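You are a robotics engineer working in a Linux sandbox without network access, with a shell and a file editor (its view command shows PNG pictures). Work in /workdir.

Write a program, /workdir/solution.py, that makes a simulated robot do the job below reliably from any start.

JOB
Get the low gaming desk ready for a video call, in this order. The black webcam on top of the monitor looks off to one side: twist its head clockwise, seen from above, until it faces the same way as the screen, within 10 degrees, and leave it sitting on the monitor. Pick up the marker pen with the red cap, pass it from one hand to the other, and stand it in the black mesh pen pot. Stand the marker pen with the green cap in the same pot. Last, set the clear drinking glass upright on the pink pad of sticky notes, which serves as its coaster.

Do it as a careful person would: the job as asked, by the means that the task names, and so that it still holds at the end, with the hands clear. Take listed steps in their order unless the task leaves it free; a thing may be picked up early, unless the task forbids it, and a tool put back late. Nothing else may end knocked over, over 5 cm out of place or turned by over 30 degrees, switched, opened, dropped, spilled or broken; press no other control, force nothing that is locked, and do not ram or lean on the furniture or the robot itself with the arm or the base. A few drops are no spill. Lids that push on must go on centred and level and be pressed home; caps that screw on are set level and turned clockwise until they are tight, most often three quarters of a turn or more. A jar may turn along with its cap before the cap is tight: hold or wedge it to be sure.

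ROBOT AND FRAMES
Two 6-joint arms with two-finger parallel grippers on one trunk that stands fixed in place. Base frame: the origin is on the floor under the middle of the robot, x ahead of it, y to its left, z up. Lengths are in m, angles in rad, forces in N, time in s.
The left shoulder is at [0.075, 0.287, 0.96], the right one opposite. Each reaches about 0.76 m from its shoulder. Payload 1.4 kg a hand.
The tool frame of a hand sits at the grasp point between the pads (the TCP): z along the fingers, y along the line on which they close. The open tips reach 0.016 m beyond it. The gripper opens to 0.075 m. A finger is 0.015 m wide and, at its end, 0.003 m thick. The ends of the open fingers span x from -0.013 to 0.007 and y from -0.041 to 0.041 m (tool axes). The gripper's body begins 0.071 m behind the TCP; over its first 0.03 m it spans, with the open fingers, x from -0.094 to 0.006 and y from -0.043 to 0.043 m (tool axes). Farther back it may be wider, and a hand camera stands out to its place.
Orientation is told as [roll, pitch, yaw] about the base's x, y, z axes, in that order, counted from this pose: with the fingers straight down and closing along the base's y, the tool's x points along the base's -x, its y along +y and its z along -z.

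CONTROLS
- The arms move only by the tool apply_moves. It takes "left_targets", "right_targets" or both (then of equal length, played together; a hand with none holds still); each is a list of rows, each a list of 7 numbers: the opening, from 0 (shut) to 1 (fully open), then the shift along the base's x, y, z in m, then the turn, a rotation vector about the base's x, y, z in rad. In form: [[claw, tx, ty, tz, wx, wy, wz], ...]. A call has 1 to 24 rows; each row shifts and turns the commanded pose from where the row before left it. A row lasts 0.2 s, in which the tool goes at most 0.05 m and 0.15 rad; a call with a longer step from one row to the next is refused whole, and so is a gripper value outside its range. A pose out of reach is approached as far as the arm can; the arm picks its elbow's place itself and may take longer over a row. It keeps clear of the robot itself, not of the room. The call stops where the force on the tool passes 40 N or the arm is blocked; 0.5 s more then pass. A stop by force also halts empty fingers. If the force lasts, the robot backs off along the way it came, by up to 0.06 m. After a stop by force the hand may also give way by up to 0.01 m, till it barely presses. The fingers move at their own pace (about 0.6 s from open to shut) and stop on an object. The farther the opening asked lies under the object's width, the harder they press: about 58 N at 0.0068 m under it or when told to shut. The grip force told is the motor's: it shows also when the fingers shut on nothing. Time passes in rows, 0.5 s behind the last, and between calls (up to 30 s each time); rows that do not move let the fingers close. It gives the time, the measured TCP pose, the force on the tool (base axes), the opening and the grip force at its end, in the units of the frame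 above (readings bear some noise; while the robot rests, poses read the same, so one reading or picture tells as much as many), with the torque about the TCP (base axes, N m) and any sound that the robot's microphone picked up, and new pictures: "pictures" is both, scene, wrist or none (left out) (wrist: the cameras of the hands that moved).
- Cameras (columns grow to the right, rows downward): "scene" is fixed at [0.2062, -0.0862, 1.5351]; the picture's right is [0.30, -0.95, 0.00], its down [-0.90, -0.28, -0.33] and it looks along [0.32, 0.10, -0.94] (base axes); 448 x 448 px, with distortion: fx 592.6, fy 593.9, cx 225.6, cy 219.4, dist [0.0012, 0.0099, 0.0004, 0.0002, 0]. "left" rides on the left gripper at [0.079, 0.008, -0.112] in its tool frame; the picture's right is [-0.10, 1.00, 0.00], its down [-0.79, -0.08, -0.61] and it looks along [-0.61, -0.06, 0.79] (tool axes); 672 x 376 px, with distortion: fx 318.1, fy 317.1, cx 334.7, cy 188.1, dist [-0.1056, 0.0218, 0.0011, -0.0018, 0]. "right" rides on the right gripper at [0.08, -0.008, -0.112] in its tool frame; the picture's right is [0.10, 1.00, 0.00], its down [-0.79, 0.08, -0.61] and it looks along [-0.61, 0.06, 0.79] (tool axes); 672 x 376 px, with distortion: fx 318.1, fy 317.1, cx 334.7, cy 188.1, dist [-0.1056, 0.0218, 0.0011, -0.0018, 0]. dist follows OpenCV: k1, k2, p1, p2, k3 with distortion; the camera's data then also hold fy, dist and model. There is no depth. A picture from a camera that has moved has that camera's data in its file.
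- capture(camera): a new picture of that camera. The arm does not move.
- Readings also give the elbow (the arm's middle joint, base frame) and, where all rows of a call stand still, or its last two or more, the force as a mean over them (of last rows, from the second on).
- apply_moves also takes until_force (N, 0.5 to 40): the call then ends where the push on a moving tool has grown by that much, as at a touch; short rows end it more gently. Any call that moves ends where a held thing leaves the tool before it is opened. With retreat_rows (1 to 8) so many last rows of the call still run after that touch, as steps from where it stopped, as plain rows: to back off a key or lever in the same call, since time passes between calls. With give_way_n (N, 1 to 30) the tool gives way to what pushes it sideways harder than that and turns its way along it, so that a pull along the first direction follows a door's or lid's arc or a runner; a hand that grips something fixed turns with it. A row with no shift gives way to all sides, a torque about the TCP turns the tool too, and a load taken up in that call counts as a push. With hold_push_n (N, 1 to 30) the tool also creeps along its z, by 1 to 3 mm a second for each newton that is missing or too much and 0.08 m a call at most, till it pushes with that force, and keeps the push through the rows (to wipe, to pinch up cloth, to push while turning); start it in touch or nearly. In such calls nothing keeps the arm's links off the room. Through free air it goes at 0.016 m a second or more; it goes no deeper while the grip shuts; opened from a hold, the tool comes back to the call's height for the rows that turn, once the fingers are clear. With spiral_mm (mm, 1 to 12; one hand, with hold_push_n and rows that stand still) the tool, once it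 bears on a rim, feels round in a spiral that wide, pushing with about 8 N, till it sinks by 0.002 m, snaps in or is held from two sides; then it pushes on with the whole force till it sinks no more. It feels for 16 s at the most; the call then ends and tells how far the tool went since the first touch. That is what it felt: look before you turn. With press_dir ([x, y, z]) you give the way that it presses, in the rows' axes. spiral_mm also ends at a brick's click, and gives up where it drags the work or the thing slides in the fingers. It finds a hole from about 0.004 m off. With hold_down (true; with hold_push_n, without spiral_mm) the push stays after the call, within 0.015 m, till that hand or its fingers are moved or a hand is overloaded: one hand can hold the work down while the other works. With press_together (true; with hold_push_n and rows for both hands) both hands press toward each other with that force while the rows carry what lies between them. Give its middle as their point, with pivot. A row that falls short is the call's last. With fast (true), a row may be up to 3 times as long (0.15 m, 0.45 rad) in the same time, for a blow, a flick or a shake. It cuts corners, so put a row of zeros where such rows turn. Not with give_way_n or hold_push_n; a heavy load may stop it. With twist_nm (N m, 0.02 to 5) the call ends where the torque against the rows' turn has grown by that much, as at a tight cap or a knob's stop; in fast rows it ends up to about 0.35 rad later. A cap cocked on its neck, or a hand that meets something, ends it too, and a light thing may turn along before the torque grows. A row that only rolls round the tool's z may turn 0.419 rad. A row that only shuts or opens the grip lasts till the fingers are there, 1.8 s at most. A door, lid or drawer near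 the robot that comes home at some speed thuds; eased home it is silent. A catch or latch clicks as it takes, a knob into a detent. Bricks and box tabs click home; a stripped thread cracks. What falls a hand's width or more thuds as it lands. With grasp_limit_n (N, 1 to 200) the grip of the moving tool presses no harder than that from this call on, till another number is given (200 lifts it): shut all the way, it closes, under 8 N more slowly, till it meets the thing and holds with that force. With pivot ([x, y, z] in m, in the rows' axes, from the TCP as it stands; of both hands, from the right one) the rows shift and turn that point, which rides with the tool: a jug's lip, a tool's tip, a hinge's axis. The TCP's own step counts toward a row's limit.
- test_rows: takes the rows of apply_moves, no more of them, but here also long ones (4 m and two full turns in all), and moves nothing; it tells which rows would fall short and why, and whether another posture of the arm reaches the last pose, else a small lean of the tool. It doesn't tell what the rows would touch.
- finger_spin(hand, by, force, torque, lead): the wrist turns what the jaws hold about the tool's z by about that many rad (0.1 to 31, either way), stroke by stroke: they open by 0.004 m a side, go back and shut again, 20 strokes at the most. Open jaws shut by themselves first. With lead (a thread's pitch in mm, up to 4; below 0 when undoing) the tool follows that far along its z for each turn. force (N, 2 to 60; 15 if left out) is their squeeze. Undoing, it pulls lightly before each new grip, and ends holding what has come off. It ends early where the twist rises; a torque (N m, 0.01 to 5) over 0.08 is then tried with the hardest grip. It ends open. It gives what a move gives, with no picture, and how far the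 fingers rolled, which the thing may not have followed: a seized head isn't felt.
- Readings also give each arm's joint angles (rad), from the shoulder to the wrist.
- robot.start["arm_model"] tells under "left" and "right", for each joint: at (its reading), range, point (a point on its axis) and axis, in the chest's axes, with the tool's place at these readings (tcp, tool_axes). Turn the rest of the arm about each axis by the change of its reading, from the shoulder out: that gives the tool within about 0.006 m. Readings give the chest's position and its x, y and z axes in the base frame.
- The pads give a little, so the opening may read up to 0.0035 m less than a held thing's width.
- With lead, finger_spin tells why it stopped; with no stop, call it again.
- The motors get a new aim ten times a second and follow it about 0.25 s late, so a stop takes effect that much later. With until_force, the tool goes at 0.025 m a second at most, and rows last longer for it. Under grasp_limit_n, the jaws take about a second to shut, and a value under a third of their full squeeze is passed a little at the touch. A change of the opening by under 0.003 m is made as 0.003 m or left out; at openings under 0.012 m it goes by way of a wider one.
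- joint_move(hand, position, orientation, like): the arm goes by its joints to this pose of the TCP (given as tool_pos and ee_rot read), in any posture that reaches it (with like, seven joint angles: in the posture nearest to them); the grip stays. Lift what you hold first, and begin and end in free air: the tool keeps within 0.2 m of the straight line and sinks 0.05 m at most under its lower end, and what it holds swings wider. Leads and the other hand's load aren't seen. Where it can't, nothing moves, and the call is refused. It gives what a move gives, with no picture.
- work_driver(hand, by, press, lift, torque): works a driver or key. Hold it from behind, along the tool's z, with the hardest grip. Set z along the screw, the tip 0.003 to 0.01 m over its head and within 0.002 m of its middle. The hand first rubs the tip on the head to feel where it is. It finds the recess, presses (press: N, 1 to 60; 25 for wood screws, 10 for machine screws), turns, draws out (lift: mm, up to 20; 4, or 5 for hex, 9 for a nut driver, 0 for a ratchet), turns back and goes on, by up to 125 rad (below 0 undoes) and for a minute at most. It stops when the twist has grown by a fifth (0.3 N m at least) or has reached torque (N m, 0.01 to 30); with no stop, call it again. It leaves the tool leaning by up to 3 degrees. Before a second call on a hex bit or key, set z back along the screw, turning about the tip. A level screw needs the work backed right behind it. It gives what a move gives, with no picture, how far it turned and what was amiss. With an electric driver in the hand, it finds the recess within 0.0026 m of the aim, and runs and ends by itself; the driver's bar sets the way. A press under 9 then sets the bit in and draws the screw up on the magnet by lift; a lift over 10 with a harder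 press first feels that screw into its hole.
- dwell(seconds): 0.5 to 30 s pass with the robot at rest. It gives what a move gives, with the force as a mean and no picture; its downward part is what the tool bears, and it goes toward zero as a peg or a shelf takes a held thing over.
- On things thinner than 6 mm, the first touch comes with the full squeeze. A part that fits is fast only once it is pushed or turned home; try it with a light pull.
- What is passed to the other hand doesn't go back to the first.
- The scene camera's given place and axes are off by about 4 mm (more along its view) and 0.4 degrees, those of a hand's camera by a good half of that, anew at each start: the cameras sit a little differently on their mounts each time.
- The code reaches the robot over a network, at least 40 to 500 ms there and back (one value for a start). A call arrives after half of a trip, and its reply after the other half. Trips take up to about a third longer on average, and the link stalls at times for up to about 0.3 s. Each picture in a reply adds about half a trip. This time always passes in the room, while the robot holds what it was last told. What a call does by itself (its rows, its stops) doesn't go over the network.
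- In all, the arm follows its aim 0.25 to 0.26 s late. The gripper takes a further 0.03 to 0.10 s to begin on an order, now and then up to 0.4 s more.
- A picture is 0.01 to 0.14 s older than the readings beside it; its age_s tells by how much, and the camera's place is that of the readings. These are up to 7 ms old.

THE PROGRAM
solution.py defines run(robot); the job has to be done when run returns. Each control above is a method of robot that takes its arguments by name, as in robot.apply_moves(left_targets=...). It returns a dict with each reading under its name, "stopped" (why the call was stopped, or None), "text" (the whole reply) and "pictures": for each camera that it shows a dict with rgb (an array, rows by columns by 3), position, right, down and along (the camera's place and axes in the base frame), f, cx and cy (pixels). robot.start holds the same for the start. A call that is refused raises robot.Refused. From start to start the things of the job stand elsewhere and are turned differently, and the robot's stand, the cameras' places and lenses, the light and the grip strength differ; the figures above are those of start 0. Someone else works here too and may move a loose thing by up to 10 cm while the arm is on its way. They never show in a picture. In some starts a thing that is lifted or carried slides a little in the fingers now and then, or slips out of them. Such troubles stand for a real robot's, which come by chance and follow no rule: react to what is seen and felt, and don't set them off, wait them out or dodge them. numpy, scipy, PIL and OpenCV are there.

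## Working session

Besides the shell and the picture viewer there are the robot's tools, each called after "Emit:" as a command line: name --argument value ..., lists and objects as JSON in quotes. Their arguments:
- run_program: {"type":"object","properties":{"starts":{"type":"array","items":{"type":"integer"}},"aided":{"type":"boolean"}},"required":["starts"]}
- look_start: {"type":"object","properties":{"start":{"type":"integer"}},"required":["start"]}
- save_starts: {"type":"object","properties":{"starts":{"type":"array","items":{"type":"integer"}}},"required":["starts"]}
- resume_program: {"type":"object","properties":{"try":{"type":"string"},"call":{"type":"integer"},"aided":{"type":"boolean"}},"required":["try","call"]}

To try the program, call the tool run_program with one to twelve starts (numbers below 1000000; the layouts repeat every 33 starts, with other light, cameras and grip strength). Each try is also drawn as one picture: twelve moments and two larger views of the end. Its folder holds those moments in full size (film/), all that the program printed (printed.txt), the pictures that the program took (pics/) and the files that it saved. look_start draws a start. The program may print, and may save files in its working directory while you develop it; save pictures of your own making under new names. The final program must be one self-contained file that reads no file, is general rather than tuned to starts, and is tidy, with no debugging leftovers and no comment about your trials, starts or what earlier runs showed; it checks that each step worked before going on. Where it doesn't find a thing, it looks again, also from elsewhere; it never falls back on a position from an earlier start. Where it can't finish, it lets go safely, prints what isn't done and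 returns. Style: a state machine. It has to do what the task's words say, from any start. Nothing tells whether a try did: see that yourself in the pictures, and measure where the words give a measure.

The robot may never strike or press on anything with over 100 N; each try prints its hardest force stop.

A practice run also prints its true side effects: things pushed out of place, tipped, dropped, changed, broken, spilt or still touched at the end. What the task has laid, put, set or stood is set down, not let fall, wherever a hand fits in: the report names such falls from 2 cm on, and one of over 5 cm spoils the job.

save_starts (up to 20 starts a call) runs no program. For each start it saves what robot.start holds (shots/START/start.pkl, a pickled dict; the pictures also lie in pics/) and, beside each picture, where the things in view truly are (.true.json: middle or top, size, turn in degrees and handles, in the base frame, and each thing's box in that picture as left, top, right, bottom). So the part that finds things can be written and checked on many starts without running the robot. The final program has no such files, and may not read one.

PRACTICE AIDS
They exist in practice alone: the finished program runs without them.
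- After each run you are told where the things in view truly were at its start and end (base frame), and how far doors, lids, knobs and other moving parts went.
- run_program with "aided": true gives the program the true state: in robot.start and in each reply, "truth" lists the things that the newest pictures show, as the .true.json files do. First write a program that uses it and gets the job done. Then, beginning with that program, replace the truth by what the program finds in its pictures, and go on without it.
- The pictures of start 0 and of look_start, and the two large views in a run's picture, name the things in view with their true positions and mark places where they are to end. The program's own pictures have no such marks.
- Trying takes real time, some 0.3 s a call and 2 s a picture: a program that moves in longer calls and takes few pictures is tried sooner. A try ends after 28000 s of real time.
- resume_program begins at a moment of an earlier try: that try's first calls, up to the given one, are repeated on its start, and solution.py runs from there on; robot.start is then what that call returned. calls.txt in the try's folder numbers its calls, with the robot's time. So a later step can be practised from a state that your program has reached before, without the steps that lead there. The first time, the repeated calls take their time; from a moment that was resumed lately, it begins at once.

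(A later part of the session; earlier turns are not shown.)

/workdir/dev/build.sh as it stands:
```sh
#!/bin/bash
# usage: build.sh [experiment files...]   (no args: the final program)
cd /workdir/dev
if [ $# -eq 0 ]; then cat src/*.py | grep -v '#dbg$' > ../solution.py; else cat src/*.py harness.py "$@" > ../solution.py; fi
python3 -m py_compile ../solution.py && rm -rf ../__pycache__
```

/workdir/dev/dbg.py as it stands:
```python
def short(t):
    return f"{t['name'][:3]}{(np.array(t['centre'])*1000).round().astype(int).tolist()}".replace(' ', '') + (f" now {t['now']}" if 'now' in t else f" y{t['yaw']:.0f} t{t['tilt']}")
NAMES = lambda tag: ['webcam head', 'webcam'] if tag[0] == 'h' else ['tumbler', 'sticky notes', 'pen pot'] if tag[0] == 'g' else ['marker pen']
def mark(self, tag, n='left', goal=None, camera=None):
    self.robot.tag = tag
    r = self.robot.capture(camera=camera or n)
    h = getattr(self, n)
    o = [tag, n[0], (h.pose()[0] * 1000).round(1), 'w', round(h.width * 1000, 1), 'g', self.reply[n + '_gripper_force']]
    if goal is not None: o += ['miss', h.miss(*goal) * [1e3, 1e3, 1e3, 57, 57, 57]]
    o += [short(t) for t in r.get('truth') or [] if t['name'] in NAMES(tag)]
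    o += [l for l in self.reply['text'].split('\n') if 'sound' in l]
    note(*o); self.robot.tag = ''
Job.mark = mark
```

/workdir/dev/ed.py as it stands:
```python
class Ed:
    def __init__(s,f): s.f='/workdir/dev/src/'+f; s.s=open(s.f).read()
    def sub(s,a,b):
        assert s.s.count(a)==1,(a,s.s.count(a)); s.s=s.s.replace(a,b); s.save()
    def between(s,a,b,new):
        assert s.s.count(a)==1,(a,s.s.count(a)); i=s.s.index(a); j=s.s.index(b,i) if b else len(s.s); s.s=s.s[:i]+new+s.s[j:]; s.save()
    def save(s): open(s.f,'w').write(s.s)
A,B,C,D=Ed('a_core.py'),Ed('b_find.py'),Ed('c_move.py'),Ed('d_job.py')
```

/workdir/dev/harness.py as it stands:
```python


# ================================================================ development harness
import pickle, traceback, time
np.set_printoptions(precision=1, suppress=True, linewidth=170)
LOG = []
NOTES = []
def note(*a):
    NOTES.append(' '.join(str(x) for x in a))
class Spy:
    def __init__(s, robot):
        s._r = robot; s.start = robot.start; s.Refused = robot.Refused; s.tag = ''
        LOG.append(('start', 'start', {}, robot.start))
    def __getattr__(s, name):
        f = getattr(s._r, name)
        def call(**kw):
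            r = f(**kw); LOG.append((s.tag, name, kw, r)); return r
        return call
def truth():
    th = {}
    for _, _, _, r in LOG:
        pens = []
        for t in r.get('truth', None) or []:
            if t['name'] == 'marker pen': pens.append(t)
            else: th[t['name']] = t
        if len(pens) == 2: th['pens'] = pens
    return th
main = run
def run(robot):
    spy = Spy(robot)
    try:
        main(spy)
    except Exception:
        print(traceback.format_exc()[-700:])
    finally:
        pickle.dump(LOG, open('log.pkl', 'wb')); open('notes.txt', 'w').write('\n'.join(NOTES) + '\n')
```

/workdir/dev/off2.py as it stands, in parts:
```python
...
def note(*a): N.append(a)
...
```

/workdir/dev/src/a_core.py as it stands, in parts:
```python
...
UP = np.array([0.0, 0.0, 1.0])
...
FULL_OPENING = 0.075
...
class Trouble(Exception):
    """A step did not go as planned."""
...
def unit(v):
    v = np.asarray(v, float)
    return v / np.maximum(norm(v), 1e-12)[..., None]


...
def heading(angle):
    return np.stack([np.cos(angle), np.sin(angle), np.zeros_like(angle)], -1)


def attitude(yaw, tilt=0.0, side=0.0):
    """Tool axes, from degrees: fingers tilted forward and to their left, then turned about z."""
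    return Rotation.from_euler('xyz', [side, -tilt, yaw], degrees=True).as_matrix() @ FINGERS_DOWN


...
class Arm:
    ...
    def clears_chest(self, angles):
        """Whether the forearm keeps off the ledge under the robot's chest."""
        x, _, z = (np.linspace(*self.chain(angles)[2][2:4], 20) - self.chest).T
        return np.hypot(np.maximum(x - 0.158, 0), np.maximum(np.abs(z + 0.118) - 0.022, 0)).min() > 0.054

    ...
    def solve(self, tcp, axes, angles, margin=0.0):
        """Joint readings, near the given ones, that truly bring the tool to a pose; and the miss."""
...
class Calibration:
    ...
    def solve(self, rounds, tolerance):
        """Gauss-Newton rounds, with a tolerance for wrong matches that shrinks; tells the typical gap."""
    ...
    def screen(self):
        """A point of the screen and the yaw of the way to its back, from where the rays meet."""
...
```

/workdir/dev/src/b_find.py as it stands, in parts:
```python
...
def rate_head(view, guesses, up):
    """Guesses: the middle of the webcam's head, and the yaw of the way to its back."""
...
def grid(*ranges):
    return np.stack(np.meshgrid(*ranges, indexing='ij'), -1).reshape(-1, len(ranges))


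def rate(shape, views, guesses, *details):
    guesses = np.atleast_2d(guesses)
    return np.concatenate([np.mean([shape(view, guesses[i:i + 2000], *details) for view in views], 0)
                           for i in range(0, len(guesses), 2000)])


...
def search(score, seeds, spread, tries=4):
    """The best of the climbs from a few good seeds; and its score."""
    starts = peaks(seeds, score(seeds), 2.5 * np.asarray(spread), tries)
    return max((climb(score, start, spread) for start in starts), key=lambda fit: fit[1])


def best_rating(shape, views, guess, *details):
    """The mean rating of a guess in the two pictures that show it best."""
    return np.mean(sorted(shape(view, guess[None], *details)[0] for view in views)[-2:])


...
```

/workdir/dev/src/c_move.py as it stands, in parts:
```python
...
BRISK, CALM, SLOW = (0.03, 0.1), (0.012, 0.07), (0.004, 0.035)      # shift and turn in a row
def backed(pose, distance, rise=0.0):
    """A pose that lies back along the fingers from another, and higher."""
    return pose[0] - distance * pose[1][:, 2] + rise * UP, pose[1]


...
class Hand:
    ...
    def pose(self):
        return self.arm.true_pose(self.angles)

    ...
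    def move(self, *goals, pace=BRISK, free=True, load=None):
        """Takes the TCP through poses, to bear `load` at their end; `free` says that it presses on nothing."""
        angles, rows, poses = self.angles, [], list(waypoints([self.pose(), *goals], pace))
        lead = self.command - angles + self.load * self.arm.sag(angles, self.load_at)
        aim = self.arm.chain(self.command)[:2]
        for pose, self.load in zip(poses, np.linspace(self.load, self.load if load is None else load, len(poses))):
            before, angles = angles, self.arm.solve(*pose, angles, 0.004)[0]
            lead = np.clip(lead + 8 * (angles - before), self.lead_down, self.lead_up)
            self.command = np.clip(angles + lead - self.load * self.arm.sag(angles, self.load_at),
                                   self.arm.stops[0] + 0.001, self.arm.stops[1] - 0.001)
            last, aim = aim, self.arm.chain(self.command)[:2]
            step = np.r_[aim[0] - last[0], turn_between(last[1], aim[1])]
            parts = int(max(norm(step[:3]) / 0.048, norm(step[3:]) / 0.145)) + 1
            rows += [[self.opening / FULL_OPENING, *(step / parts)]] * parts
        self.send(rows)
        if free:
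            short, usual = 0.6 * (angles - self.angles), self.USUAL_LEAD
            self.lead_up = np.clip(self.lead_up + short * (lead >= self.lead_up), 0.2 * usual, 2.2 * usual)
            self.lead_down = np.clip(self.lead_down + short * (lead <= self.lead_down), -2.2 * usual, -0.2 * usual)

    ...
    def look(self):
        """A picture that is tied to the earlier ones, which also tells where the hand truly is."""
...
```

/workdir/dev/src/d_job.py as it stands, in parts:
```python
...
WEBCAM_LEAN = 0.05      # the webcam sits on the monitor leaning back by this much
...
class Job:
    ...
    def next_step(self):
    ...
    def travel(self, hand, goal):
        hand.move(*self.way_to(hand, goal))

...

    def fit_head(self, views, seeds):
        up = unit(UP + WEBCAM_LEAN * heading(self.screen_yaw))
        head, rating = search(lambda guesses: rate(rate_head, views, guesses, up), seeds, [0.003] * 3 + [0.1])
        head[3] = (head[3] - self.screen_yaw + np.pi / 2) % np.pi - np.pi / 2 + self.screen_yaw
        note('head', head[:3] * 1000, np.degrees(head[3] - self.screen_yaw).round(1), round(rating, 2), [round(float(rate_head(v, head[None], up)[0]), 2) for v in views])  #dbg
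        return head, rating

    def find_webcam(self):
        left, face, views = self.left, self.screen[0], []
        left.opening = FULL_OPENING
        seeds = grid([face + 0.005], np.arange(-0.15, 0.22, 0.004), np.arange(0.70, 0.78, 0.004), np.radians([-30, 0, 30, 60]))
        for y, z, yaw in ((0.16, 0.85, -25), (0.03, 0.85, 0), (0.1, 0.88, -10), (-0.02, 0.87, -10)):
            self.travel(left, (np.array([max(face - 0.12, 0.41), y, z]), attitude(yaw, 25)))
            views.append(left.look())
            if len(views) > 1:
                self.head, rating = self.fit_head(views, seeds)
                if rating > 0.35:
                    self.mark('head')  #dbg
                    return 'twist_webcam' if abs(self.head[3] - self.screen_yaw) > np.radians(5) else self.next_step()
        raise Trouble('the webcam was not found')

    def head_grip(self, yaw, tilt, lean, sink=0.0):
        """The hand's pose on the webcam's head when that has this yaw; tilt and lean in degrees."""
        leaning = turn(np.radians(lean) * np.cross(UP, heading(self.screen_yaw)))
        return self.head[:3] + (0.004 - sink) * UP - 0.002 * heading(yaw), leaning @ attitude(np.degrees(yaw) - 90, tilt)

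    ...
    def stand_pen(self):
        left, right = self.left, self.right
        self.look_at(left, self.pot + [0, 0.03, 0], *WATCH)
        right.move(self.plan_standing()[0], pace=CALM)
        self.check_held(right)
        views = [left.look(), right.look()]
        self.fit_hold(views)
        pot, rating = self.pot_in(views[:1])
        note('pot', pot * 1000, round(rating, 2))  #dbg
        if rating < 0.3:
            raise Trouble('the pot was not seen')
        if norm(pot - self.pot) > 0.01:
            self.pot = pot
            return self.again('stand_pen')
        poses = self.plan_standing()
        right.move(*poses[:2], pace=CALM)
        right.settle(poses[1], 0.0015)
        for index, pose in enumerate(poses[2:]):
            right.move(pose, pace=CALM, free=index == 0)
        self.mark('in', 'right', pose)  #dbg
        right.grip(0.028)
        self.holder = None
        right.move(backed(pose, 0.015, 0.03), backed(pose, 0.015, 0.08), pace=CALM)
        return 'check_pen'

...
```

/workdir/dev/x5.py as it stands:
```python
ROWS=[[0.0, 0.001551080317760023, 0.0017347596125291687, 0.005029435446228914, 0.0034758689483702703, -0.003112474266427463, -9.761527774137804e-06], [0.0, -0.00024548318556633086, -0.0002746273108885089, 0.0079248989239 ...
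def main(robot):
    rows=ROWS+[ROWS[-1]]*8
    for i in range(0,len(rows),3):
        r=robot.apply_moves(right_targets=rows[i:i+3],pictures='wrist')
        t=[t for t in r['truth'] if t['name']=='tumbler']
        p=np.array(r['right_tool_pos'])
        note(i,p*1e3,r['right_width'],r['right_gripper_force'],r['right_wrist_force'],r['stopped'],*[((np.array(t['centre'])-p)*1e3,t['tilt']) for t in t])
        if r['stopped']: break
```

```bash
cd /workdir/dev; python3 - <<'E'
exec(open('ed.py').read())
C.sub('''            before, angles = angles, self.arm.solve(*pose, angles, 0.004)[0]
''','''            before = angles
            for ahead in np.arange(0, 0.05, 0.002):     # the way bends round the chest where it has to
                angles = self.arm.solve(pose[0] + [ahead, 0, 0], pose[1], angles, 0.004)[0]
                if self.arm.clears_chest(angles):
                    break
''')
D.between("    def fit_head(","    def head_grip(",'''    def fit_head(self, views, seeds):
        up = unit(UP + WEBCAM_LEAN * heading(self.screen_yaw))
        head = search(lambda guesses: rate(rate_head, views, guesses, up), seeds, [0.003] * 3 + [0.1], 8)[0]
        head[3] = (head[3] - self.screen_yaw + np.pi / 2) % np.pi - np.pi / 2 + self.screen_yaw
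        note('head', head[:3] * 1000, np.degrees(head[3] - self.screen_yaw).round(1), [round(float(rate_head(v, head[None], up)[0]), 2) for v in views])  #dbg
        return head, best_rating(rate_head, views, head, up)

    def find_webcam(self):
        """Finds the webcam on the monitor's top, and so also checks which way it faces."""
        left, face, views = self.left, self.screen[0], []
        left.opening = FULL_OPENING
        seeds = grid([face + 0.01, face + 0.022], np.arange(-0.15, 0.22, 0.004), np.arange(0.71, 0.77, 0.004),
                     np.radians([-30, 0, 30, 60]))
        for y, z, yaw in ((0.14, 0.85, -25), (0.03, 0.85, 0), (0.09, 0.86, -10), (-0.02, 0.85, -5)):
            self.travel(left, (np.array([max(face - 0.09, 0.41), y, z + 0.005 * self.tries]), attitude(yaw, 32)))
            views.append(left.look())
            if len(views) > 1:
                self.head, rating = self.fit_head(views, seeds)
                if rating > 0.52:
                    self.mark('head')  #dbg
                    return 'twist_webcam' if abs(self.head[3] - self.screen_yaw) > np.radians(5) else self.next_step()
        raise Trouble('the webcam was not found')

''')
D.sub("right.move(backed(pose, 0.015, 0.03), backed(pose, 0.015, 0.08), pace=CALM)","right.move(backed(pose, 0.012, 0.03), poses[0], pace=CALM)")
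s=open('x5.py').read().replace("def main(robot):\n","def main(robot):\n    r=robot.apply_moves(right_targets=[[0]*7]*5,grasp_limit_n=200); note(r['right_gripper_force'],r['right_width'])\n")
open('x5.py','w').write(s)
E
./build.sh dbg.py x5.py
```

```text
(no output)
```

Emit:
resume_program --try "015_start3" --call 211 --aided true

```text
start 3: the program ran to its end; ended at 373 s after 9 calls; force stops 0; side effects: tumbler tipped; tumbler was dropped, not set down; picture: runs/018_start3/film.png
truly, at the start (base frame, m): webcam head middle [0.563, 0.046, 0.739], turned to 40.0 degrees (shut -60.0, open 60.0); marker pen middle [0.343, 0.04, 0.409], turned -90.0 degrees; pen pot middle [0.355, -0.088, 0.357], turned 0.0 degrees; marker pen middle [0.367, 0.04, 0.409], turned -90.0 degrees; tumbler middle [0.355, 0.04, 0.354], turned -90.0 degrees; sticky notes middle [0.349, -0.187, 0.313], turned 102.0 degrees; webcam middle [0.569, 0.046, 0.695], turned -90.0 degrees
truly, at the end (base frame, m): webcam head middle [0.563, 0.044, 0.739], turned to 0.0 degrees (shut -60.0, open 60.0); marker pen middle [0.354, -0.093, 0.376], turned -153.0 degrees; pen pot middle [0.357, -0.088, 0.359], turned -1.0 degrees; marker pen middle [0.346, -0.078, 0.377], turned -154.0 degrees; tumbler middle [0.379, -0.081, 0.44], turned -74.0 degrees; sticky notes middle [0.349, -0.187, 0.313], turned 102.0 degrees; monitor screen middle [0.561, -0.011, 0.524], turned to -0.2 degrees (shut -4.0, open 15.0); second control key middle [0.429, -0.094, 0.332], slid to -0.0 (shut 0.0, open 0.004); function key middle [0.43, -0.068, 0.332], slid to -0.0 (shut 0.0, open 0.004); back arrow key middle [0.429, -0.121, 0.332], slid to -0.0 (shut 0.0, open 0.004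); down arrow key middle [0.428, -0.14, 0.332], slid to -0.0 (shut 0.0, open 0.004); second alt key middle [0.43, -0.045, 0.332], slid to -0.0 (shut 0.0, open 0.004); second shift key middle [0.448, -0.101, 0.333], slid to -0.0 (shut 0.0, open 0.004); slash key middle [0.448, -0.066, 0.333], slid to -0.0 (shut 0.0, open 0.004); forward arrow key middle [0.428, -0.159, 0.332], slid to -0.0 (shut 0.0, open 0.004); up arrow key middle [0.447, -0.14, 0.333], slid to -0.0 (shut 0.0, open 0.004)
truly, parts that move: webcam head turns from -60 (shut) to 60 (open) degrees: 40 at the start, 0 to 40 on the way, 0 at the end; space key slides from 0 (shut) to 4 (open) mm: -0 at the start, -0 to -0 on the way, -0 at the end; second alt key slides from 0 (shut) to 4 (open) mm: -0 at the start, -0 to -0 on the way, -0 at the end; letter n key slides from 0 (shut) to 4 (open) mm: -0 at the start, -0 to -0 on the way, -0 at the end; letter m key slides from 0 (shut) to 4 (open) mm: -0 at the start, -0 to -0 on the way, -0 at the end; letter b key slides from 0 (shut) to 4 (open) mm: -0 at the start, -0 to -0 on the way, -0 at the end; comma key slides from 0 (shut) to 4 (open) mm: -0 at the start, -0 to -0 on the way, -0 at the end; function key slides from 0 (shut) to 4 (open) mm: -0 at the start, -0 to -0 on the way, -0 at the end
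```

```bash
cd /workdir/runs; cat 018*/notes.txt
```

```text
52.6 0.0051
0 [351.3   7.1 439.7] 0.0051 52.9 [2.4, 2.8, -9.3] None (array([  6.7,  37.9, -36.7]), 2)
3 [350.9   6.6 475.4] 0.0048 53.2 [2.4, 3.1, -9.4] None (array([  6.1,  37.4, -41.4]), 1)
6 [349.9   5.7 510.4] 0.0048 52.9 [1.8, 2.0, -6.3] None (array([  6.1,  37.3, -41.4]), 1)
9 [350.6   7.3 547.7] 0.0048 53.1 [2.6, 1.7, -6.6] None (array([  7.4,  36.7, -41.7]), 1)
12 [346.9 -26.9 548.4] 0.0048 53.0 [1.6, 2.5, -7.1] None (array([  6.1,  36.9, -41.4]), 1)
15 [343.8 -64.  547.9] 0.0048 53.4 [0.9, 2.1, -7.3] None (array([  6.2,  37. , -40.9]), 1)
18 [344.3 -96.3 548. ] 0.0114 0.1 [-0.6, 1.3, -4.8] None (array([ 11.7,  12.3, -85. ]), 36)
21 [351.8 -93.7 553. ] 0.0 41.1 [0.8, 1.2, -2.4] stopped in row 1 (right hand): the held thing left the tool; the commanded pose is now the measured one (array([  15.2,   10.7, -109. ]), 53)
```

```bash
cd /workdir/dev; ./build.sh dbg.py
```

```text
(no output)
```

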